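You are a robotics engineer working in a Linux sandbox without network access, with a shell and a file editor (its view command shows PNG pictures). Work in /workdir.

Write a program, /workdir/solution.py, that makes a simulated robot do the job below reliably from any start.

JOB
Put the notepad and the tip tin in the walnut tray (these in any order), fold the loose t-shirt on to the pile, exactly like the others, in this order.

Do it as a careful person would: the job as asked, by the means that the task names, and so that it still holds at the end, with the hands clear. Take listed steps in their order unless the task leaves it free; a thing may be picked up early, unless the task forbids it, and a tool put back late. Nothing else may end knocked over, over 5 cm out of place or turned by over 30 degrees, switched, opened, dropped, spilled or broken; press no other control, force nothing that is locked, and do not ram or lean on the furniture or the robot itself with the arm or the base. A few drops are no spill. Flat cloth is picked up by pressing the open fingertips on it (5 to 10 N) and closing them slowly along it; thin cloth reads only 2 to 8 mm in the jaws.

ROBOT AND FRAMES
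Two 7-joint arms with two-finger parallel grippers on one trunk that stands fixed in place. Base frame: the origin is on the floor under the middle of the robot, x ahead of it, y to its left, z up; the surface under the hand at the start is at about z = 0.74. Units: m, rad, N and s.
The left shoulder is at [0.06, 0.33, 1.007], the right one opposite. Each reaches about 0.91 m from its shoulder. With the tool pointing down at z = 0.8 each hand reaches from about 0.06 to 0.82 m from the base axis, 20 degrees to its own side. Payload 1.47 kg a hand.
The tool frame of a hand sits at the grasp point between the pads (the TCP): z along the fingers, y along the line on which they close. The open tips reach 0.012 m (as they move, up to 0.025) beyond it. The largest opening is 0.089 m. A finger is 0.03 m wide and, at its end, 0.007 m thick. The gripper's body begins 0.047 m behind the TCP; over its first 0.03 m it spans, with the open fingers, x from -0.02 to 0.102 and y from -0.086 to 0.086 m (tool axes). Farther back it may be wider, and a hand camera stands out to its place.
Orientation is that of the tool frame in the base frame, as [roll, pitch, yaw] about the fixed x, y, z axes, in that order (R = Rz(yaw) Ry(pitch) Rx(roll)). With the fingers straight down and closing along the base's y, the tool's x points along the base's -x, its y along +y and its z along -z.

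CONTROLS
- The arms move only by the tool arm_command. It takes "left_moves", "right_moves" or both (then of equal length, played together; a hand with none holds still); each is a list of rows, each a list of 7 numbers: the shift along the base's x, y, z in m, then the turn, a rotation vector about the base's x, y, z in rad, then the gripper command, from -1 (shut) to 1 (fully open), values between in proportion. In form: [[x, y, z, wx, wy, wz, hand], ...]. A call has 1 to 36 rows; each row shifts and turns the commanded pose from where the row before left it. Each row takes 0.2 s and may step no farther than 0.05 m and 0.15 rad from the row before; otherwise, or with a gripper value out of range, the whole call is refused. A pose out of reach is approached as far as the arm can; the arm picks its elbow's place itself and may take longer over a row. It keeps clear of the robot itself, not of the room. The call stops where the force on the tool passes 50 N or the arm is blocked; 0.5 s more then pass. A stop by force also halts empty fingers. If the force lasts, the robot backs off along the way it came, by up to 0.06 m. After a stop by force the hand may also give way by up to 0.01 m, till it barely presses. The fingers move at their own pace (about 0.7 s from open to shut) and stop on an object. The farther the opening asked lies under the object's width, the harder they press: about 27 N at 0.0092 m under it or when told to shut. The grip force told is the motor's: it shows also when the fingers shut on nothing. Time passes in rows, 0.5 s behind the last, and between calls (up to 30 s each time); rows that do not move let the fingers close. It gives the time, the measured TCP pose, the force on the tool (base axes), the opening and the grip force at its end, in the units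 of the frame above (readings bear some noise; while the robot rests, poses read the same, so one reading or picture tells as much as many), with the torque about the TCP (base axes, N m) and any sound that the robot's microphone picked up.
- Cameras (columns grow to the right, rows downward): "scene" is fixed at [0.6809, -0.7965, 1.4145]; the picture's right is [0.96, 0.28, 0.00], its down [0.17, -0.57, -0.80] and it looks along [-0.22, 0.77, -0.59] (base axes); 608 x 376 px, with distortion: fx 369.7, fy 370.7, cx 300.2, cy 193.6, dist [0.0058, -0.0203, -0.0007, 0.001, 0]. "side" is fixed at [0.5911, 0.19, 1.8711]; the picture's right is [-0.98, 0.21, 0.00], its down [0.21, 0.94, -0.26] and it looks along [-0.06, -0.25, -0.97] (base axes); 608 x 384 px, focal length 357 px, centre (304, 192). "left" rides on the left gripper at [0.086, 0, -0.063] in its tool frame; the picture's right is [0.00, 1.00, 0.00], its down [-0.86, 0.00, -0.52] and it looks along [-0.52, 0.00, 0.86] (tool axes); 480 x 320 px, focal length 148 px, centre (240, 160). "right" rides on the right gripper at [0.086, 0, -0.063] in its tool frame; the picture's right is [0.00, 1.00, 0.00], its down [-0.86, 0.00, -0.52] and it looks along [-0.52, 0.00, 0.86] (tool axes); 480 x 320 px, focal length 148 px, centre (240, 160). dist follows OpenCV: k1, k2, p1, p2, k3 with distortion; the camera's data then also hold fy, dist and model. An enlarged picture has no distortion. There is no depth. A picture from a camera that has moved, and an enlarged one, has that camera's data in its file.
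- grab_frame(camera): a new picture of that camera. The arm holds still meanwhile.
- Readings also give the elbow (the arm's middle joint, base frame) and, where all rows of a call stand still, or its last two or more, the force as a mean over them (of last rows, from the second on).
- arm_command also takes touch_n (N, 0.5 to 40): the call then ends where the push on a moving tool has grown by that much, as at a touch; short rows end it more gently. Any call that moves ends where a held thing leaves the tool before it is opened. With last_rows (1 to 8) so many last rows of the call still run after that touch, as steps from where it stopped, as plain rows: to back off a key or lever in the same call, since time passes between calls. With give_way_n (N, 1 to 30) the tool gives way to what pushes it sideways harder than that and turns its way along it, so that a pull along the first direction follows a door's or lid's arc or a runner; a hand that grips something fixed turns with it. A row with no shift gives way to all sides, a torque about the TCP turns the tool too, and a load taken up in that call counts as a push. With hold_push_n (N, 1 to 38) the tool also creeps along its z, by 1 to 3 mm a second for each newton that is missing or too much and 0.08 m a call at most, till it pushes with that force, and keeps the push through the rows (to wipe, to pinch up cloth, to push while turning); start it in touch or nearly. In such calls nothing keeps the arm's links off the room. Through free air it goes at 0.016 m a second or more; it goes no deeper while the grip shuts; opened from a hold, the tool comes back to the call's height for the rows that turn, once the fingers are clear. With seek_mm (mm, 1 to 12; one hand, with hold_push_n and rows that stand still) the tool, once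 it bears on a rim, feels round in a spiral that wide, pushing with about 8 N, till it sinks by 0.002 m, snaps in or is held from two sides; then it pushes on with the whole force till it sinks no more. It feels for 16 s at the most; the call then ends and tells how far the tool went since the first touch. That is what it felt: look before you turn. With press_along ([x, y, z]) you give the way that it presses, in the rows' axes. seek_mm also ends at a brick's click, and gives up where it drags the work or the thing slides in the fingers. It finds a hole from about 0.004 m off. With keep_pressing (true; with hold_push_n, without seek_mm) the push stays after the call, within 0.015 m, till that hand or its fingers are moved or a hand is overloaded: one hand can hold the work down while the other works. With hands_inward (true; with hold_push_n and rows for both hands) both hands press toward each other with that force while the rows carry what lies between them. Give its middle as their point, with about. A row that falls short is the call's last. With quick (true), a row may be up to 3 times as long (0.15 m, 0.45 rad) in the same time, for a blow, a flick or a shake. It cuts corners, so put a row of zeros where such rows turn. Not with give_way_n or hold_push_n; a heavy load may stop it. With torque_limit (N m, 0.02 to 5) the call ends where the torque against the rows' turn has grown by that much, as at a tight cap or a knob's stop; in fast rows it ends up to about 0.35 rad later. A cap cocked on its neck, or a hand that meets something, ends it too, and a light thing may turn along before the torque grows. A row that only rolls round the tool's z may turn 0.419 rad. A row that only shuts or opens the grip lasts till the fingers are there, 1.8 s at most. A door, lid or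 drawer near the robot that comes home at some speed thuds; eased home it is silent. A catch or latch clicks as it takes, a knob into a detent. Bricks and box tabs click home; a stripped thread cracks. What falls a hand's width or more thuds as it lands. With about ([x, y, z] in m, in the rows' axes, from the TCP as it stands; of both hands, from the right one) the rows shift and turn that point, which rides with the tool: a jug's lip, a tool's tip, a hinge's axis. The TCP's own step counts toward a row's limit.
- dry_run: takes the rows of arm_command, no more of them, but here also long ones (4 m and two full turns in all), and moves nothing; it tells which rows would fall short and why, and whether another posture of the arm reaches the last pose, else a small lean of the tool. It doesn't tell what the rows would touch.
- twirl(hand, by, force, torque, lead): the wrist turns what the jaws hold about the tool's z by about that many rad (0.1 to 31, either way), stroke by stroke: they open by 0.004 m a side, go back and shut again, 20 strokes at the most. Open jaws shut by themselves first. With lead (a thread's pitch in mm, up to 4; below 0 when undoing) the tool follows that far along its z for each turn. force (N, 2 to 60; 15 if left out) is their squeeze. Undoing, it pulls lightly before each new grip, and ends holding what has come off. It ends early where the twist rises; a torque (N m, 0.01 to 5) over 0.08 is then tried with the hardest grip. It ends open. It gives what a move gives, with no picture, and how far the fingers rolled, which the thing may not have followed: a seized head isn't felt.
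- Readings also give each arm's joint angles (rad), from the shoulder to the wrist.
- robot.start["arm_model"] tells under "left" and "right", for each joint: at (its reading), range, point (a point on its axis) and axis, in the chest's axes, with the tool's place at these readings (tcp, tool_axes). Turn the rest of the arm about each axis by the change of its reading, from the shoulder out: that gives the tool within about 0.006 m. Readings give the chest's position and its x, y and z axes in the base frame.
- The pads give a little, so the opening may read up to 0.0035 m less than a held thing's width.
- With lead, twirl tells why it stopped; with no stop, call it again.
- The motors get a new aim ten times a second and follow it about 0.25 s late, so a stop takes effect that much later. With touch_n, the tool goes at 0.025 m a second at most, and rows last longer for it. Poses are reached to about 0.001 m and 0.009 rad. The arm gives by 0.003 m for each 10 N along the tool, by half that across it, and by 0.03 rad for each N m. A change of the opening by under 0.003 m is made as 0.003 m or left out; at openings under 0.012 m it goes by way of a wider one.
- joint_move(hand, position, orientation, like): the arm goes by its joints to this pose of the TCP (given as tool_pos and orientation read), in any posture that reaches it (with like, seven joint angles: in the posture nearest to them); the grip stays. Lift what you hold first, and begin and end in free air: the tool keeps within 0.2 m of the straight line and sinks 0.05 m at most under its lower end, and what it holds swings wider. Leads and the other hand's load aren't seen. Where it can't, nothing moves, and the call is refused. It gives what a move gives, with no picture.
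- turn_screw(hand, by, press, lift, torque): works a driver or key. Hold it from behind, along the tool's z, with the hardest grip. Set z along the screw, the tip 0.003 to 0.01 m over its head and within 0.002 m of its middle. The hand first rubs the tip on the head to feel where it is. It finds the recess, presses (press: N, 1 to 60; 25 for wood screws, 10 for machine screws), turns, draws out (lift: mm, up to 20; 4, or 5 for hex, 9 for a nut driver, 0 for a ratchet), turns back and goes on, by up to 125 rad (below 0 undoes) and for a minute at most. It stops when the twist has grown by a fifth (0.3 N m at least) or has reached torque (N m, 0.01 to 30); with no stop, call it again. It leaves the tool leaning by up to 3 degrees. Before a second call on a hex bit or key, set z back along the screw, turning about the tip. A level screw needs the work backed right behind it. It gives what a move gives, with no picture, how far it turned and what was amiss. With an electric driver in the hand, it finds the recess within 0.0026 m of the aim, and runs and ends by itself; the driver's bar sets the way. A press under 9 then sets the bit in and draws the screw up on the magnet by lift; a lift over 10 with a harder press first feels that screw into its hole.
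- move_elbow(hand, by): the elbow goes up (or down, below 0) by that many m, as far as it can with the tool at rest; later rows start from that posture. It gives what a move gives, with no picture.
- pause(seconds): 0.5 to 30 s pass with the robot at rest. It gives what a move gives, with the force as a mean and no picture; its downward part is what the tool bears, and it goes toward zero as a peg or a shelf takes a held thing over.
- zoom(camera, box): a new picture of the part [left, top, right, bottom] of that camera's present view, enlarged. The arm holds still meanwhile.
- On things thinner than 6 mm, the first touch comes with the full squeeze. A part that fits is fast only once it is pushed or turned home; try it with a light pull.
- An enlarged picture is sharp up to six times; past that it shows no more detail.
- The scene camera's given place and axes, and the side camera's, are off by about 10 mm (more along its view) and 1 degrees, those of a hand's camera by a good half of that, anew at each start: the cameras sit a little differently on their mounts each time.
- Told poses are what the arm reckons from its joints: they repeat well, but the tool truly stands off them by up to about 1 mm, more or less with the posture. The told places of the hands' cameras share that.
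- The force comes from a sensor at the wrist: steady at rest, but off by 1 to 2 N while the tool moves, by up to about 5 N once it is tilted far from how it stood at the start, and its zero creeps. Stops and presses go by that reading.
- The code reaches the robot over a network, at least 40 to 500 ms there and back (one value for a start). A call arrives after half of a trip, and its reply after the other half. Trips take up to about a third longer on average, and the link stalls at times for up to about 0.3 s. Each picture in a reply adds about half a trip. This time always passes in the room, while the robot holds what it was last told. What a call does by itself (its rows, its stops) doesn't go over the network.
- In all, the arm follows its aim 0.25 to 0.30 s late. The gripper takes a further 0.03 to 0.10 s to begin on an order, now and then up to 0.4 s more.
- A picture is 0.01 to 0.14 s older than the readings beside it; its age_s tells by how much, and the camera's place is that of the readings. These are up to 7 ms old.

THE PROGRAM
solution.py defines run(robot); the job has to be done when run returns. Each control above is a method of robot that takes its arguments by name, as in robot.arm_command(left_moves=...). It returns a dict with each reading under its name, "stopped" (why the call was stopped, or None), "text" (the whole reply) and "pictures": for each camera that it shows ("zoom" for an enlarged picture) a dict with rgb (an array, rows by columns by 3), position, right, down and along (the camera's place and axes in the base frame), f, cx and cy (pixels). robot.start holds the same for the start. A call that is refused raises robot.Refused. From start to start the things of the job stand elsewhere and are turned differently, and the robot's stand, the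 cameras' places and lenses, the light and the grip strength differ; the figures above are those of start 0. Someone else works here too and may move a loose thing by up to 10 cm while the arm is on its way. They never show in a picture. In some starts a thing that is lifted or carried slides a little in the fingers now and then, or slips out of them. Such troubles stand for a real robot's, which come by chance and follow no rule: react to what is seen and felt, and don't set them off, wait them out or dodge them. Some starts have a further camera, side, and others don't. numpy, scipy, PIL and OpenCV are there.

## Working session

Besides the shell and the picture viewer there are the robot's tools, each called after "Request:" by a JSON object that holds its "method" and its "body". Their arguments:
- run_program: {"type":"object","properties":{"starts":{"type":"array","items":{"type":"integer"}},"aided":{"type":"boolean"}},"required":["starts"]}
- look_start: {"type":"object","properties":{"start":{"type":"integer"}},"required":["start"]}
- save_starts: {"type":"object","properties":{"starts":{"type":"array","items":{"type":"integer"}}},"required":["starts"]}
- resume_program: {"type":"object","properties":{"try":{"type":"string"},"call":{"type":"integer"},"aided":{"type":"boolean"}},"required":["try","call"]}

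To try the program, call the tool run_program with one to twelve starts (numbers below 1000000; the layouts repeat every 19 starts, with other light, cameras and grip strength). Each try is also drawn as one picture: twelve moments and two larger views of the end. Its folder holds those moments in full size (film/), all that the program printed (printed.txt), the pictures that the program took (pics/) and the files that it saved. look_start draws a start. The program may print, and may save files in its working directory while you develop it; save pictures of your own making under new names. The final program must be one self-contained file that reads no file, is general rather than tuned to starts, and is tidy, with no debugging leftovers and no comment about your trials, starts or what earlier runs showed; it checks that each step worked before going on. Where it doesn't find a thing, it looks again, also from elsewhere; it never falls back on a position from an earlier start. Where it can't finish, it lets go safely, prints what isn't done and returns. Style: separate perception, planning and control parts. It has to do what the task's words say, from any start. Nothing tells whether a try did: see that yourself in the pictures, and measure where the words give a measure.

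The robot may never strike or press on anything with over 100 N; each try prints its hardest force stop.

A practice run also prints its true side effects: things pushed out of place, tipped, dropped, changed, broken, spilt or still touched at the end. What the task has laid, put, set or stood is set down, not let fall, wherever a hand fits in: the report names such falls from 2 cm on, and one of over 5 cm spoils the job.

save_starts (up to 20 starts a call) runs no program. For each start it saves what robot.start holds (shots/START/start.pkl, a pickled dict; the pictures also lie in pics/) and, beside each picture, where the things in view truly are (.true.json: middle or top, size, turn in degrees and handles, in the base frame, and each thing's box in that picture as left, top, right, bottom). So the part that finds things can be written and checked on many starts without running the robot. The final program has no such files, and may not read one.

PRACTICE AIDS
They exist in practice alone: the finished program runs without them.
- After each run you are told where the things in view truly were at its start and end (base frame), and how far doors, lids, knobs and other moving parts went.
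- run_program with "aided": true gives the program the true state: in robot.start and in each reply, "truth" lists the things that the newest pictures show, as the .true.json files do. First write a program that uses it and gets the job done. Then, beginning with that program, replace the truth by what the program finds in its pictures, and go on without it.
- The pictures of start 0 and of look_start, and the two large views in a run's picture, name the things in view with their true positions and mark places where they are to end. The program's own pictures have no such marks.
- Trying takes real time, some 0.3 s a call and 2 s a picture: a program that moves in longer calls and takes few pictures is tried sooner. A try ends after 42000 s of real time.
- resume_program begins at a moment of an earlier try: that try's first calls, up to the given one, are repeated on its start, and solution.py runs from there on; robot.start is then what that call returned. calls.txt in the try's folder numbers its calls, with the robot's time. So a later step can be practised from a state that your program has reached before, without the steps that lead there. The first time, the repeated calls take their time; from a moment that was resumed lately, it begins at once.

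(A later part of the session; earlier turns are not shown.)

```bash
cd /workdir; cat dev/p7_fold.py dev/p8_dev.py
```

```text
# ----------------------------------------------------------------------------
# The job: the shirt
# ----------------------------------------------------------------------------

FOLD_INSIDE_PINCH = 0.005
SHOULDER_HOLD = 0.19  # from the shirt's middle
LAY_Z = TABLE_Z + 0.043
CROSS_CARRY_X = 0.51  # nearer in, the left upper arm would stand upright and wind its first joint up
# A tuck lifts the fold's line inward till the flap hangs free, and lays it back over the flap: (inward, height).
TUCK_PATH = ((0.06, 0.175), (0.24, 0.27), (0.17, 0.135), (0.04, 0.055), (-0.015, 0.043))


class ShirtWork:
    """What spreading and folding share: the free part of the table, to the left of the pile, and the look at it."""

    def __init__(self, arms, bench):
        self.arms, self.bench = arms, bench

    @property
    def near(self):
        """The x at which the work begins: the table's edge, if that leaves the arms room."""
        return max(self.bench.table.near, 0.25)

    @property
    def beside(self):
        """The y at which the free part of the table begins."""
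        return max(corner[1] for corner in self.bench.pile.corners()) - 0.005

    def see(self):
        """The cloth as seen from over the free part of the table, or None."""
        arms = self.arms
        arms.retire({LEFT: looking(LEFT, (self.near + 0.3, self.beside + 0.38), 0.6), RIGHT: WAITING})
        view = arms.look(LEFT)
        cloth = find_cloth(view, self.bench.pile)
        keep(self, 'see', view, cloth)  # DEV
        return cloth

    def let_go(self):
        """Leave the shirt to one hand, lower it to the free part of the table, and open that hand too."""
        arms = self.arms
        shut = sorted((hand for hand in HANDS if arms.opening[hand] == 0), key=lambda hand: not arms.holding([hand]))
        for hand in shut[1:]:
            with suppress(Mishap):
                arms.release([hand], 0.06)
            with suppress(Mishap):
                arms.park(hand)
        for hand in shut[:1]:
            place, z = (self.near + 0.22, self.beside + (0.4 if hand == LEFT else 0.15)), arms.position(hand)[2]
            with suppress(Mishap):
                if z > TABLE_Z + 0.12:
                    arms.go(hand, *[carrying(hand, at(place, height), arms.yaw(hand)) for height in (max(z, 1.0), LAY_Z + 0.06)])
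            with suppress(Mishap):
                arms.release([hand], 0.06)


class Spreading(ShirtWork):
    """Brings the shirt to lie flat and face up, with its hem to the left."""

    def spread(self, attempt):
        cloth = self.see()
        shirt = cloth and find_body(cloth, NEAR)
        if attempt % 3 and self.offers_side(shirt):
            yaws, towards = self.hold_side(shirt), shirt.face_up()
        else:
            yaws, towards = self.unfurl(self.take_up(cloth, attempt))
        for lays_left in range(3, -1, -1):
            if late(1.2): raise Mishap('late')  # DEV
            self.lay_by_side(yaws, towards)
            cloth = self.see()
            shirt = cloth and find_body(cloth)
            trace_shirt(self, shirt)  # DEV
            if towards and shirt and shirt.lies_flat():
                return shirt
            shirt = cloth and find_body(cloth, NEAR)
            if not (lays_left and self.offers_side(shirt)):
                raise Mishap('it does not lie flat')
            # Laying it away from the robot turns it over, and brings its smooth side near.
            yaws = self.hold_side(shirt)
            towards = shirt.face_up() and (not towards or shirt.from_corner(shirt.corner()[0]) < 0.04)

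    @staticmethod
    def offers_side(shirt):
        return shirt is not None and shirt.offers_shoulder() and shirt.from_corner(shirt.corner()[0]) < 0.12

    def take_up(self, cloth, attempt):
        """Get the shirt into the left hand; tells whether that is by its top, or else by what may be a hem corner."""
        arms, bench = self.arms, self.bench
        if cloth is None or area(cloth.mask) < 0.02:
            arms.take({LEFT: stance_at(LEFT, bench.pile.point(0.11, 0.07), ALONG_Y, most_turn=1.5)}, bench.pile_top + 0.005)
            return True
        shirt = find_collar(cloth)
        if shirt:
            for across in (SHOULDER_HOLD, -SHOULDER_HOLD, 0.1, -0.1):
                place = shirt.shoulder(across, 0.02)
                stance = stance_at(LEFT, place, bearing(shirt.down), most_turn=1.5)
                if stance and sample(bench.free() & (depth_in(cloth.mask) > 0.01), place)[0]:
                    arms.take({LEFT: stance})
                    return True
        self.take_tip(cloth.right_end() if attempt else cloth.centre + (0, 0.3))
        return attempt % 2 == 1

    def take_tip(self, near):
        """Pinch a pointed end of the cloth near a place with the left hand."""
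        bench = self.bench
        cloth = bench.search(lambda view: find_cloth(view, bench.pile, TABLE_Z + 0.008), 'it',
                             (self.near + 0.27, np.clip(near[1] - 0.2, self.beside + 0.2, 0.65)), LEFT, 0.48)
        stance = tip_to_take(cloth, bench.free(), near)
        trace('tip', near, stance)  # DEV
        self.arms.take({LEFT: stance}, opening=0.045)

    def draw_line(self):
        """Hang the shirt from the left hand, and draw it out so that its lowest end trails on the table."""
        arms, x, y = self.arms, self.near + 0.2, min(self.beside + 0.06, 0.11)
        lift = [arms.raised(LEFT, 0.07), carrying(LEFT, (x, y + 0.2, 1.3), (arms.yaw(LEFT) + ALONG_X) / 2),
                carrying(LEFT, (x, y + 0.08, 1.62), ALONG_X), carrying(LEFT, (x, y, 1.57), ALONG_X)]
        arms.follow({LEFT: lift, RIGHT: [WAITING]}, BRISK)
        arms.go(LEFT, *[carrying(LEFT, point, ALONG_X) for point in ((x, y + 0.3, 1.37), (x, y + 0.66, 1.13))])
        arms.expect_cloth([LEFT])

    def change_ends(self):
        """Lay out what the left hand holds, and take the end that hung lowest instead."""
        arms = self.arms
        self.draw_line()
        arms.go(LEFT, carrying(LEFT, at(arms.position(LEFT), LAY_Z + 0.04), ALONG_X))
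        arms.release([LEFT], 0.06)
        cloth = self.see()
        if cloth is None:
            raise Mishap('it is not to be seen')
        self.take_tip(cloth.right_end())

    def unfurl(self, by_top):
        """Get a hem corner into the left hand and that side's shoulder into the right.

        What hangs lowest from the shirt's top is a hem corner, and the other way round.
        Gives the yaws to carry at, and whether the shirt's face was up.
        """
        changes = int(by_top)
        for in_doubt in (False, True, False, True):
            if late(1.1): raise Mishap('late')  # DEV
            for _ in range(changes):
                self.change_ends()
            shirt, by_top = self.open_out()
            if shirt:
                stance = stance_at(RIGHT, shirt.shoulder(NEAR * SHOULDER_HOLD, 0.02), bearing(shirt.down), most_turn=1.2)
                trace('shoulder', stance)  # DEV
                yaw = self.arms.take({RIGHT: stance})[RIGHT].yaw
                # Where the hem's half covers the print, the corner is pinched from the shirt's other face.
                twist = -1.2 if 0.1 < shirt.logo_share() < 0.7 else 0.6
                return {RIGHT: ALONG_X + yaw - bearing(shirt.down), LEFT: ALONG_X + twist}, shirt.face_up()
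            changes = 1 if by_top or in_doubt else 2
        raise Mishap('it does not open out')

    def open_out(self):
        """Lay the shirt out between the left hand and its farthest end.

        Gives the shirt if its near shoulder then lies open, and whether the left hand is seen to be at its top.
        """
        arms, pile, free = self.arms, self.bench.pile, self.bench.free()
        self.draw_line()
        arms.go(RIGHT, looking(RIGHT, (self.near + 0.24, min(self.beside + 0.12, 0.18)), 0.45), pace=FREE)
        view = arms.look(RIGHT)
        cloth = find_cloth(view, pile, TABLE_Z + 0.01)
        keep(self, 'line', view, cloth)  # DEV
        for _ in range(3):
            end = cloth and cloth.farthest_from(arms.position(LEFT)[:2], free)
            if end is None:
                break
            arms.take({RIGHT: stance_at(RIGHT, end, ALONG_X, most_turn=1.2)}, opening=0.055)
            end, corner = self.lay_diagonal()
            on_pile = end[1] < self.beside - 0.1
            arms.go(RIGHT, looking(RIGHT, end + (-0.22, 0.27), 0.5), pace=FREE)
            view = arms.look(RIGHT)
            cloth = find_cloth(view, pile, margin=-1 if on_pile else 0.012)
            keep(self, 'diag', view, cloth)  # DEV
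            if cloth is None:
                break
            shirt = find_on_diagonal(cloth, end, corner) if on_pile else find_collar(cloth)
            if shirt: trace('left at', shirt.locate(corner), 'shoulder', shirt.shows(shoulder_part(NEAR, 0.2)), 'logo', shirt.logo_share())  # DEV
            if cloth.logo_within(0.36, corner) or shirt and shirt.from_corner(corner) > 0.4:
                return None, True
            if shirt and shirt.offers_shoulder() and shirt.from_corner(corner) < 0.13:
                return shirt, False
            if on_pile:
                break
            free = self.bench.free() & (GRID[..., 0] < end[0] - 0.05)
        return None, False

    def lay_diagonal(self):
        """Stretch the shirt between both hands, lay it away from the robot and open the right one; gives both places."""
        arms, yaws = self.arms, dict.fromkeys(HANDS, ALONG_X)
        # The near shoulder comes to lie about 0.37 to the left of the right hand, which has to get there.
        y = min(self.beside + 0.03, np.interp(self.near, (0.25, 0.33), (0.31, 0.37)) - 0.37, self.bench.table.left - 0.92)
        z = LAY_Z + (0.015 if y > self.beside else 0.05)
        right, left = diagonal_ends(self.near, y, self.bench.tray)
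        x, gap = max(right - 0.45, 0.22), min(arms.span() + 0.03, 0.68)
        lift = paths_of({RIGHT: [(x + 0.06, y + 0.03, 1.25)], LEFT: [(x + 0.06, y + 0.03 + gap, 1.25)]}, yaws, 0.07)
        arms.follow({RIGHT: [arms.raised(RIGHT, 0.04)] + lift[RIGHT], LEFT: [Pose()] + lift[LEFT]}, BRISK)
        length = arms.stretch(0.85 - gap) - 0.015
        trace('diagonal', length, y, right, left)  # DEV
        along = np.array([left - right, np.sqrt(length ** 2 - (left - right) ** 2), 0])
        ways = (np.array([(x, y, 1.2), (far, y, z)]) for far in right - np.arange(0, 0.07, 0.015))
        arms.follow(arms.first_in_reach(paths_of({RIGHT: way, LEFT: way + along}, yaws) for way in ways))
        places = arms.position(RIGHT)[:2], arms.position(LEFT)[:2]
        arms.release([RIGHT], 0.06)
        return places

    def hold_side(self, shirt):
        """Pinch the near side at its hem corner and its shoulder; gives the yaws to carry at."""
        (corner, inward), edge = shirt.corner(), self.bench.table.near + 0.025
        places = {LEFT: corner + 0.03 * inward, RIGHT: shirt.shoulder(NEAR * SHOULDER_HOLD, 0.02)}
        stances = {hand: stance_at(hand, (max(x, edge), y), bearing(shirt.down)) for hand, (x, y) in places.items()}
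        trace('hold side', stances, 'corner off', shirt.from_corner(corner))  # DEV
        return {hand: ALONG_X + half_turn(stance.yaw - bearing(shirt.down)) for hand, stance in self.arms.take(stances).items()}

    def lay_by_side(self, yaws, towards):
        """Hang the shirt by one side and draw it down on to the table, towards the robot or away from it."""
        arms, x, y = self.arms, self.near + (0.25 if towards else 0.12), self.beside + 0.1
        gap = min(arms.span() - 0.04, 0.54)
        lift = paths_of({RIGHT: [(x, y, 1.3)], LEFT: [(x, y + gap, 1.35)]}, yaws, 0.05)
        arms.follow({hand: [arms.raised(hand, 0.04)] + lift[hand] for hand in HANDS}, BRISK)
        length = arms.stretch(0.66 - gap) - 0.012
        trace('side', length, 'towards', towards)  # DEV
        arms.follow(arms.first_in_reach(paths_of(side_lay(self.near, y, length, reach, towards), yaws)
                                        for reach in np.arange(0.895, 0.82, -0.012)))
        arms.expect_cloth(HANDS)
        arms.release(HANDS)


class Folding(ShirtWork):
    """Tucks the flat shirt's sides under and lays the strip, doubled, on the pile."""

    def fold(self, shirt):
        cloth = self.tuck(shirt, NEAR)
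        shirt = cloth and find_body(cloth)
        trace_shirt(self, shirt)  # DEV
        if not (shirt and shirt.lies_flat()):
            raise Mishap('the first tuck spoilt it')
        cloth = self.tuck(shirt, FAR)
        shirt = cloth and find_collar(cloth)
        strip = shirt and Strip.of(shirt)
        if strip: trace('strip', strip.axis, strip.length, strip.sides(np.arange(0.04, 0.62, 0.08)))  # DEV
        if not (strip and strip.is_even()):
            raise Mishap('the second tuck spoilt it')
        self.lay_on_pile(self.hold_across(self.within_reach(shirt, strip)))

    def tuck(self, shirt, side):
        """Fold one side under along the shirt's length; gives the cloth as it then lies."""
        arms, collar = self.arms, find_collar(shirt.cloth)
        folds = STRIP_WIDTH / 2 + np.array([0.007, 0.003])  # at the shoulder and the hem; the middle draws in
        if side == FAR:
            made = [run_length(shirt.cloth.mask, start, shirt.across) for start in (collar.point(0, 0.1), shirt.point(0, 0.62))]
            trace('near fold', np.array(made))  # DEV
            folds += np.clip(0.5 * (folds - made), -0.012, 0.012)
        top, bottom = side * (folds + FOLD_INSIDE_PINCH)
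        places = {RIGHT: collar.shoulder(top, 0.022), LEFT: shirt.hem(bottom, 0.022)}
        stances = arms.take({hand: stance_at(hand, places[hand], bearing(shirt.down)) for hand in HANDS})
        trace('tuck', top, bottom, stances)  # DEV
        line = places[LEFT] - places[RIGHT]
        extra = arms.stretch(0.04, 1.5) - 0.006 - norm(line)
        places = {hand: places[hand] + sign * extra / 2 * unit(line) for hand, sign in ((LEFT, 1), (RIGHT, -1))}
        inward = side * heading(bearing(line) - np.pi / 2)
        arms.follow(paths_of({hand: [at(places[hand] + s * inward, TABLE_Z + z) for s, z in TUCK_PATH] for hand in HANDS},
                             {hand: stances[hand].yaw for hand in HANDS}))
        arms.expect_cloth(HANDS)
        arms.release(HANDS)
        return self.see()

    def within_reach(self, shirt, strip):
        """Draw the strip by its shoulders towards the pile, if the right hand doesn't get to its middle."""
        arms = self.arms
        way = np.array([0.3 if strip.axis.centre[0] < 0.45 else 0.0, -1.0])
        shift = next((s for s in np.arange(0, 0.35, 0.02) if cross_stances(strip, s * way * (0.5, 1))), 0)
        trace('shift', shift)  # DEV
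        if shift == 0:
            return strip
        by, z = (shift + 0.03) * way, self.bench.pile_top + 0.048
        places = {LEFT: shirt.point(-0.11, 0.05), RIGHT: shirt.point(0.11, 0.05)}
        stances = arms.take({hand: stance_at(hand, place, bearing(shirt.down) - np.pi / 2) for hand, place in places.items()})
        arms.follow(paths_of({hand: [at(place - (0, 0.01), z), at(place + by, z)] for hand, place in places.items()},
                             {hand: stances[hand].yaw for hand in HANDS}))
        arms.release(HANDS)
        cloth = self.see()
        if cloth is None:
            raise Mishap('it is not to be seen')
        return Strip(cloth, Box(strip.axis.point(-0.28) + by * (0.5, 1), strip.axis.size, strip.axis.yaw), strip.length)

    def hold_across(self, strip):
        """Pinch the strip at both ends of the cross fold's line, through the flaps under it."""
        arms, stances = self.arms, cross_stances(strip)
        trace('cross', stances)  # DEV
        if stances is None:
            raise Mishap('its middle is out of reach')
        stances = arms.take(stances, TABLE_Z + 0.003, 0.055, TWO_LAYERS)
        return CrossHold(stances, norm(stances[LEFT].xy - stances[RIGHT].xy))

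    def lay_on_pile(self, hold):
        """Lift the strip so that it hangs doubled, turn it, and lay it on the pile from the far end."""
        arms, pile, top = self.arms, self.bench.pile, self.bench.pile_top
        middle, angle = (hold.stances[LEFT].xy + hold.stances[RIGHT].xy) / 2, hold.angle
        over = np.maximum(middle, (CROSS_CARRY_X, -np.inf))
        arms.follow(hold.paths([(at(middle, TABLE_Z + 0.11), angle, 0), (at(over - (0, 0.05), 1.05), angle + 0.1, CROSS_TILT / 2),
                                (at(over - (0, 0.13), top + 0.41), angle + 0.5, CROSS_TILT)]))
        hold.gap = arms.stretch(0.05, 1.5) - 0.008
        arms.expect_cloth(HANDS)
        plans = (hold.paths(pile_lay(pile, top, over, out)) for out in np.arange(0.205, 0.12, -0.012))
        paths = arms.first_in_reach(plans)
        trace('gap', hold.gap, 'out', (paths[LEFT][1].position + paths[RIGHT][1].position) / 2 - at(pile.centre, top), paths[LEFT][1].axes[:, 2], paths[RIGHT][1].axes[:, 2])  # DEV
        arms.follow({hand: path[:2] for hand, path in paths.items()})
        arms.expect_cloth(HANDS)
        arms.follow({hand: path[2:] for hand, path in paths.items()})
        arms.release(HANDS)
        dev_after(self)  # DEV


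def fold_shirt(arms, bench):
    """Tells whether the shirt lies neatly on the pile in the end."""
    spreading, folding = Spreading(arms, bench), Folding(arms, bench)
    for attempt in range(ROUNDS):
        if late(): break  # DEV
        try:
            folding.fold(spreading.spread(attempt))
            return True
        except Mishap as mishap:
            print(f't-shirt: {mishap}')
            trace('MISHAP', mishap)  # DEV
            folding.let_go()
    return False


def run(robot):
    arms = Arms(robot)
    variant(robot)  # DEV
    undone = [f'the {TIN.name} in the tray', f'the {NOTEPAD.name} in the tray', 'the t-shirt folded on the pile']
    try:
        bench = Bench(arms)
        trace(bench.pile, bench.table)  # DEV
        stowing = Stowing(arms, bench)
        for item in (TIN, NOTEPAD):
            if stowing.stow(item):
                undone.remove(f'the {item.name} in the tray')
        bench.find_pile()
        dev_before(arms, bench)  # DEV
        if fold_shirt(arms, bench):
            undone.pop()
    except Mishap as mishap:
        print(mishap)
    print('Not done: ' + ', '.join(undone) if undone else 'Done.')




ROUNDS=6
LIMIT=4500; LAYS=2
def late(f=1): return time.time()-T0>LIMIT*f
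import time, pickle
np.set_printoptions(precision=3, suppress=True, linewidth=250, legacy='1.25')
LOG = open('log.txt', 'w'); T0 = time.time(); COUNT = [0, 0]
def trace(*a):
    import re
    print('   ', re.sub(r'(\d\.\d{4})\d+', r'\1', ' '.join(map(str, a))).replace('array', '').replace('\n', ''), file=LOG, flush=True)
def trace_call(arms, control, r):
    COUNT[0] += 1
    if control in ('zoom', 'grab_frame'): return
    odd = [l[:200] for l in r['text'].split('\n') if 'reach' in l or 'sound' in l]
    st = r['stopped'] or ''
    print(f"{COUNT[0]} [{time.time()-T0:.0f}s t={r.get('t')}]", 'touch' if 'as was asked' in st else st, *odd,
          *[f"| {np.round(arms.position(h),3).tolist()} w{arms.width(h):.4f} f{arms.readings[h+'_ft_force']} j{np.round(arms.readings[h+'_joint angles'],1).tolist()}" for h in HANDS], file=LOG, flush=True)
def truth(arms):
    return next((t for t in arms.readings.get('truth') or [] if t['name'] == 'staff t-shirt'), None)
def keep(job, tag, view, cloth):
    COUNT[1] += 1
    trace('KEEP', COUNT[1], tag, 'call', COUNT[0], truth(job.arms))
    pickle.dump(dict(tag=tag, hand=view.hand, picture=dict(view.picture), mounts=job.arms.mounts, pile=vars(job.bench.pile), table=vars(job.bench.table), truth=job.arms.readings.get('truth'), call=COUNT[0]), open(f'k{COUNT[1]:02d}_{tag}.pkl', 'wb'))
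def trace_shirt(job, s):
    if s: trace('shirt', s.origin, s.frame.T, 'logo', s.logo_share(), 'flat', s.lies_flat(), 'collar %.2f far shoulder %.2f far side %.2f hem %.2f' % (s.shows(COLLAR), s.shows(shoulder_part(FAR, 0.2)), s.shows(side_part(FAR)), s.shows(HEM & (abs(ACROSS) < 0.12))))

PILES={0:(.45,-.175),1:(.509,-.306),2:(.565,-.29),3:(.62,-.256),4:(.505,-.294),5:(.397,-.263),6:(.515,-.289),7:(.515,-.204),8:(.62,-.17),9:(.448,-.211),10:(.457,-.308),11:(.46,-.275),12:(.413,-.241),13:(.409,-.299),14:(.509,.013),15:(.414,-.197),16:(.462,-.286),17:(.42,.038),18:(.504,-.234)}
VAR={0:[(.26,.15,.1),(.25,.15,.1)],14:[(.26,.15,.1),(.26,.15,0)],17:[(.26,.15,.1),(.27,.15,.1)],7:[(.27,.15,.1),(.26,.15,.1)],
8:[(.26,.15,0),(.27,.15,0)],3:[(.26,.15,.1),(.25,.15,0)],5:[(.25,.15,0),(.26,.15,.2)],10:[(.27,.15,0),(.25,.15,.1)],2:[(.26,.15,.2),(.26,.15,0)],
13:[(.25,.15,.1),(.27,.15,.1)],1:[(.26,.15,0),(.26,.15,.1)],16:[(.27,.15,.2),(.25,.15,0)]}
START={}
def variant(robot):
    global STRIP_WIDTH, CROSS_GAP, CROSS_TILT
    START.update(robot.start)
    p=[t for t in robot.start.get('truth') or [] if t['name']=='folded red t-shirt']
    if not p: return
    p=max(p,key=lambda t:t['centre'][2])
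    lay=min(PILES,key=lambda k:norm(np.subtract(PILES[k],p['centre'][:2])))
    START['layout']=lay; next_variant()
def snap(job,tag):
    pics={}; truths=[]
    for cam in ('scene','side'):
        p=START['pictures'].get(cam)
        if p is None: continue
        q=np.array([at(c,0.8) for c in Box(job.bench.pile.centre,(0.46,0.42),job.bench.pile.yaw).corners()])-p['position']
        uv=np.stack([q@p['right'],q@p['down']],-1)/(q@p['along'])[:,None]*p['f']+(p['cx'],p['cy'])
        h,w=np.shape(p['rgb'])[:2]; box=[int(v) for v in np.clip(np.r_[uv.min(0),uv.max(0)],0,(w,h,w,h))]
        try: pics[cam]=dict(job.arms.call('zoom',camera=cam,box=box)['pictures']['zoom']); truths+=job.arms.readings.get('truth') or []
        except Mishap as e: trace(e)
    job.arms.readings['truth']=truths
    COUNT[1]+=1; trace('SNAP',COUNT[1],tag,'call',COUNT[0],truth(job.arms))
    pickle.dump(dict(tag=tag,pics=pics,truth=truths,pile=vars(job.bench.pile)),open(f's{COUNT[1]:02d}.pkl','wb'))
DONE=[0]
def next_variant():
    global STRIP_WIDTH, CROSS_GAP, CROSS_TILT
    v=VAR.get(START.get('layout'))
    if v: STRIP_WIDTH, CROSS_GAP, CROSS_TILT = v[min(DONE[0],len(v)-1)]
    trace('VARIANT',START.get('layout'),STRIP_WIDTH, CROSS_GAP, CROSS_TILT)
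def pile_views(job,tag):
    arms,pile=job.arms,job.bench.pile
    arms.retire({LEFT: looking(LEFT,(0.55,0.5),0.55), RIGHT: looking(RIGHT, pile.centre, 0.5)})
    keep(job,tag,arms.look(RIGHT),None)
    arms.go(RIGHT, looking(RIGHT, pile.point(0.06), 0.36), pace=FREE); keep(job,tag+'2',arms.look(RIGHT),None)
def dev_before(arms,bench):
    job=ShirtWork(arms,bench); keep(job,'before',arms.look(RIGHT),None)
def dev_after(job):
    pile_views(job,'after'); snap(job,'after')
    DONE[0]+=1; next_variant()
    if DONE[0]<LAYS: raise Mishap('forced redo')
```

```bash
cd /workdir; cat tmp/air4.py tmp/dg.py tmp/fo.py dev/kv.py dev/lg.sh dev/ed.py; ls runs; ls runs/022 | head -30; nproc; free -g
```

```text
def run(robot):
    arms=Arms(robot); out=open('air.txt','w')
    for h in (RIGHT,LEFT): arms.park(h)
    def J(name,r=''): print(f'  {name:8}',*[f"{arms.position(h).round(2)} {np.round(arms.readings[h+'_joint angles'],1)[[0,1,2,4,6]]}" for h in HANDS],r,file=out,flush=True)
    def step(name,paths,pace=STEADY,show=True):
        for k in range(max(map(len,paths.values()))):
            p={h:[v[min(k,len(v)-1)]] for h,v in paths.items()}
            for q in p.values(): q[0].position[2]=max(q[0].position[2],0.9)
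            try:
                arms.follow(p,pace); off=arms.off({h:q[0] for h,q in p.items()})
                if show: J(name,'OFF %.3f'%off if off>0.004 else '')
            except Mishap as e: J(name,e); return
    class S:
        length=0.685
        def sides(s,x): return (0.13,),(0.13,)
    sel=[(0,.23,0),(5,.18,1),(17,.18,0),(17,.18,1)] if robot.start['left_tool_pos'][0]>0.42 and robot.start['left_tool_pos'][0]<0.43 else [(10,.23,1),(7,.28,1),(3,.38,1),(13,.18,0)]
    for lay,near,elbow in sel:
        b=Bench.__new__(Bench); b.arms=arms; b.pile_top=0.78; b.pile=Box(np.array(PILES[lay]),PILE_SIZE,0); b.table=Table(near,PILES[lay][1]+1.1)
        f=Folding(arms,b); print(lay,file=out)
        arms.retire({LEFT: looking(LEFT, (f.near + 0.3, f.beside + 0.38), 0.6), RIGHT: WAITING})
        s=S(); s.axis=Box(np.array([f.near+0.175,min(f.beside+0.70,0.68)]),(0.68,0.286),1.62)
        st=cross_stances(s)
        if not st: continue
        step('hover',{h:[q.pose(0.875,0.055)] for h,q in st.items()},FREE)
        hold=CrossHold(st,0.15); pile,top=b.pile,b.pile_top
        middle, angle = (hold.stances[LEFT].xy + hold.stances[RIGHT].xy) / 2, hold.angle
        dx=max(0,0.51-middle[0])
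        step('lift',hold.paths([(at(middle + (dx, -0.05), 1.05), angle + 0.1, CROSS_TILT / 2),(at(middle + (dx, -0.13), top + 0.41), angle + 0.5, CROSS_TILT)]))
        paths=arms.first_in_reach(hold.paths(pile_lay(pile, top, middle+(dx,0), o)) for o in np.arange(0.205, 0.12, -0.012))
        step('over',{h:p[:2] for h,p in paths.items()})
        if elbow:
            for h in HANDS:
                t=arms.readings['t']; e=arms.readings[h+'_elbow']
                try: r=arms.call('move_elbow',hand=h,by=0.1); J('elbow',f"{e} {r[h+'_elbow']} dt {r['t']-t:.1f}")
                except Mishap as e: J('elbow',e)
        step('lay',{h:p[2:] for h,p in paths.items()})
exec(open('/workdir/dev/kv.py').read().split("if __name__")[0])
import re
def by_logo(cloth,sleeve,corner):
    if area(cloth.logo)<0.7*LOGO_AREA: return None
    pts=GRID[cloth.logo]; yaw0=bearing(corner-sleeve)-0.86
    yaw=yaw0+half_turn(bearing(np.linalg.eigh(np.cov(pts.T))[1][:,1])-yaw0)
    frame=np.column_stack([heading(yaw+np.pi/2),heading(yaw)])
    s=Shirt(cloth,pts.mean(0)-frame@(0,LOGO_DOWN),frame); s.dy=yaw-yaw0
    s.beyond=run_length(cloth.mask,s.point(0.19,shoulder_down(0.19)+0.08),-s.down)-0.08
    return s
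ims=[];labs=[]
for run in sys.argv[1:]:
  for s in starts(run):
    log=open(f'/workdir/runs/{run}_start{s}/log.txt').read().split('\n')
    for k in kept(run,s):
        if k['tag']!='diag': continue
        i=next(i for i,l in enumerate(log) if f"KEEP {k['n']} diag" in l)
        rows=[l for l in log[:i] if re.match(r'\d+ \[',l) and 't=None' not in l]
        l=next(l for l in rows[::-1] if all(float(w)<0.012 for w in re.findall(r'\] w([\d.]+)',l)))
        corner,end=[np.array(eval(p))[:2] for p in re.findall(r'\| (\[[^\]]*\])',l)]
        on=end[1]<max(c[1] for c in k['pile'].corners())-0.105
        cloth=find_cloth(k['view'],k['pile'],margin=-1 if on else 0.012)
        a=find_collar(cloth); b=by_logo(cloth,end,corner)
        if not b: continue
        im=draw(k)
        def mark(p,col): r,c=cell_of(p); cv2.circle(im,(int(c),int(r)),5,col,-1)
        if a: mark(a.shoulder(0.19,0.02),(0,255,0))
        mark(b.shoulder(0.19,0.02),(255,255,0)); mark(b.point(0,0),(255,0,255))
        print(run,s,k['n'],'dyaw %.2f beyond %.3f'%(b.dy,b.beyond),'corner',b.locate(corner).round(2),'sleeve',b.locate(end).round(2),'logo %.2f'%(area(cloth.logo)/LOGO_AREA),'diff',a and (b.shoulder(.19,.02)-a.shoulder(.19,.02)).round(3))
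        if not a or on: ims.append(crop(k,im)); labs.append(f"{run} {s}:{k['n']}")
sheet(ims,4,'/workdir/tmp/a.png',size=(450,342),labels=labs)
exec(open('/workdir/dev/kv.py').read().split("if __name__")[0])
np.set_printoptions(precision=3,suppress=True,linewidth=200,floatmode='fixed',sign=' ')
run=sys.argv[1]; tags=sys.argv[2].split(',')
for s in sys.argv[3:] or starts(run):
    for k in kept(run,s):
        if k['tag'] in tags:
            f=Folded(k['view'],k['pile'],0.775 if k['tag']=='before' else 0.792); P=k['pile']; t=k['shirt']
            L=lambda q:(np.array(q)[...,:2]-P.centre)@turn(P.yaw*UP)[:2,:2]
            tr='' if not t or k['tag']=='before' else f"| T {L(t['corners']).min(0)} {L(t['corners']).max(0)[1]:.3f} neck {L(t['neck'])}"
            print(f"{s}:{k['n']:<2} {f.low} {f.high} pk {f.peaks.ravel()} logo {f.logo_share:.2f} {f.logo} {f.turned:5.2f} pl {f.pleat*1e3:3.0f}",tr, f.faults() if hasattr(f,'faults') else '')
"""kv.py RUN TAGS [starts] : sheet of kept views"""
import pickle, sys, glob, os
exec(''.join(open(f).read() for f in sorted(glob.glob('/workdir/dev/p[0-4]_*.py'))))
sys.path.insert(0,'/workdir/dev'); from util import sheet
def kept(run,start):
    out=[]
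    for f in sorted(glob.glob(f'/workdir/runs/{run}_start{start}/k*.pkl')):
        k=pickle.load(open(f,'rb')); k['n']=int(os.path.basename(f)[1:3]); k['view']=View(k['hand'],k['picture'],k['mounts'][k['hand']])
        k['pile']=Box(**k['pile']); k['table']=Table(**k['table']); k['shirt']=next((t for t in k['truth'] or [] if t['name']=='staff t-shirt'),None); out.append(k)
    return out
def starts(run): return sorted(int(d.split('start')[1]) for d in glob.glob(f'/workdir/runs/{run}_start*'))
def draw(k,z=0.744,gain=True):
    im=k['view'].top(k['picture']['rgb'],z)
    if gain: im=im*min(2,200/max(np.percentile(im[...,0][im[...,0]>0],80),1))
    im=np.clip(im,0,255).astype(np.uint8)[:,:,::-1].copy()
    if k['shirt']:
        for i,p in enumerate(k['shirt']['own_corners']):
            r,c=cell_of(p[:2]); cv2.putText(im,str(i),(int(c)-4,int(r)+4),0,0.45,(255,255,0),1)
    return im
def crop(k,im):
    r,c=map(int,cell_of([k['table'].near,k['pile'].centre[1]])); im=np.pad(im,((100,100),(100,100),(0,0))); r+=100;c+=100
    return im[r-350:r+30,c-510:c-10]
if __name__=='__main__':
    run=sys.argv[1]; ims=[];labs=[]
    for spec in sys.argv[3:] or map(str,starts(run)):
        s,_,ns=spec.partition(':'); K=kept(run,s)
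        for k in K:
            if (str(k['n']) in ns.split(',')) if ns else (k['tag'] in sys.argv[2].split(',') and k["n"]>1):
                ims.append(crop(k,draw(k))); labs.append(f"{s}:{k['n']} {k['tag']} c{k['call']}")
    cols=int(os.environ.get('C',6)); w=1800//cols if cols>3 else 500
    sheet(ims,cols,'/workdir/tmp/a.png',size=(w,int(w*0.76)),labels=labs)
#!/bin/bash
# lg.sh RUN START : compact log (J=1 keeps the joints)
if [ -z "$J" ]; then X='s/ j\[[^]]*\]//g;'; fi
sed -E "$X"'s/ f\[[^]]*\]//g; s/out of reach, approached as far as the arm can/SHORT/g; s/(KEEP|SNAP) ([0-9]+ [a-z0-9]+ call [0-9]+).*/\1 \2/; s/\[[0-9]+s (t=[0-9.]+)\]/\1/; s/, /,/g' /workdir/runs/$1_start$2/log.txt | grep -v 't=None'
def sub(f,a,b):
    import glob
    f=glob.glob(f'/workdir/dev/p{f}_*.py')[0]
    s=open(f).read(); assert s.count(a)==1,(f,s.count(a),a); open(f,'w').write(s.replace(a,b))
def between(f,a,b,new):
    import glob
    f=glob.glob(f'/workdir/dev/p{f}_*.py')[0]
    s=open(f).read(); assert s.count(a)==1,(f,s.count(a),a); i=s.index(a); j=s.index(b,i) if b else len(s); open(f,'w').write(s[:i]+new+s[j:])
002_start0
003_start0
003_start1
003_start7
003_start9
004_start0
004_start1
004_start11
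004_start4
004_start7
004_start9
005_start0
005_start1
005_start11
005_start4
005_start7
005_start9
006_start0
006_start1
006_start11
006_start13
006_start4
006_start5
006_start7
006_start9
007_start7
008_start7
009_start7
010_start7
011_start7
012_start7
013_start0
013_start1
013_start10
013_start12
013_start14
013_start16
013_start17
013_start18
013_start3
013_start5
013_start6
013_start8
014_start0
014_start1
014_start10
014_start14
014_start17
014_start18
014_start3
014_start5
014_start7
014_start8
015_start0
016_start0
017_start0
017_start1
017_start10
017_start13
017_start14
017_start17
017_start18
017_start2
017_start3
017_start5
017_start7
017_start8
018_start0
019_start0
019_start1
019_start10
019_start13
019_start14
019_start17
019_start18
019_start2
019_start3
019_start5
019_start7
019_start8
020_start0
020_start10
021_start0
021_start10
022_start19
022_start20
022_start21
022_start22
022_start24
022_start26
022_start27
022_start29
022_start32
022_start33
022_start35
022_start36
2
               total        used        free      shared  buff/cache   available
Mem:               3           0           3           0           0           3
Swap:              0           0           0ls: cannot access 'runs/022': No such file or directory
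```

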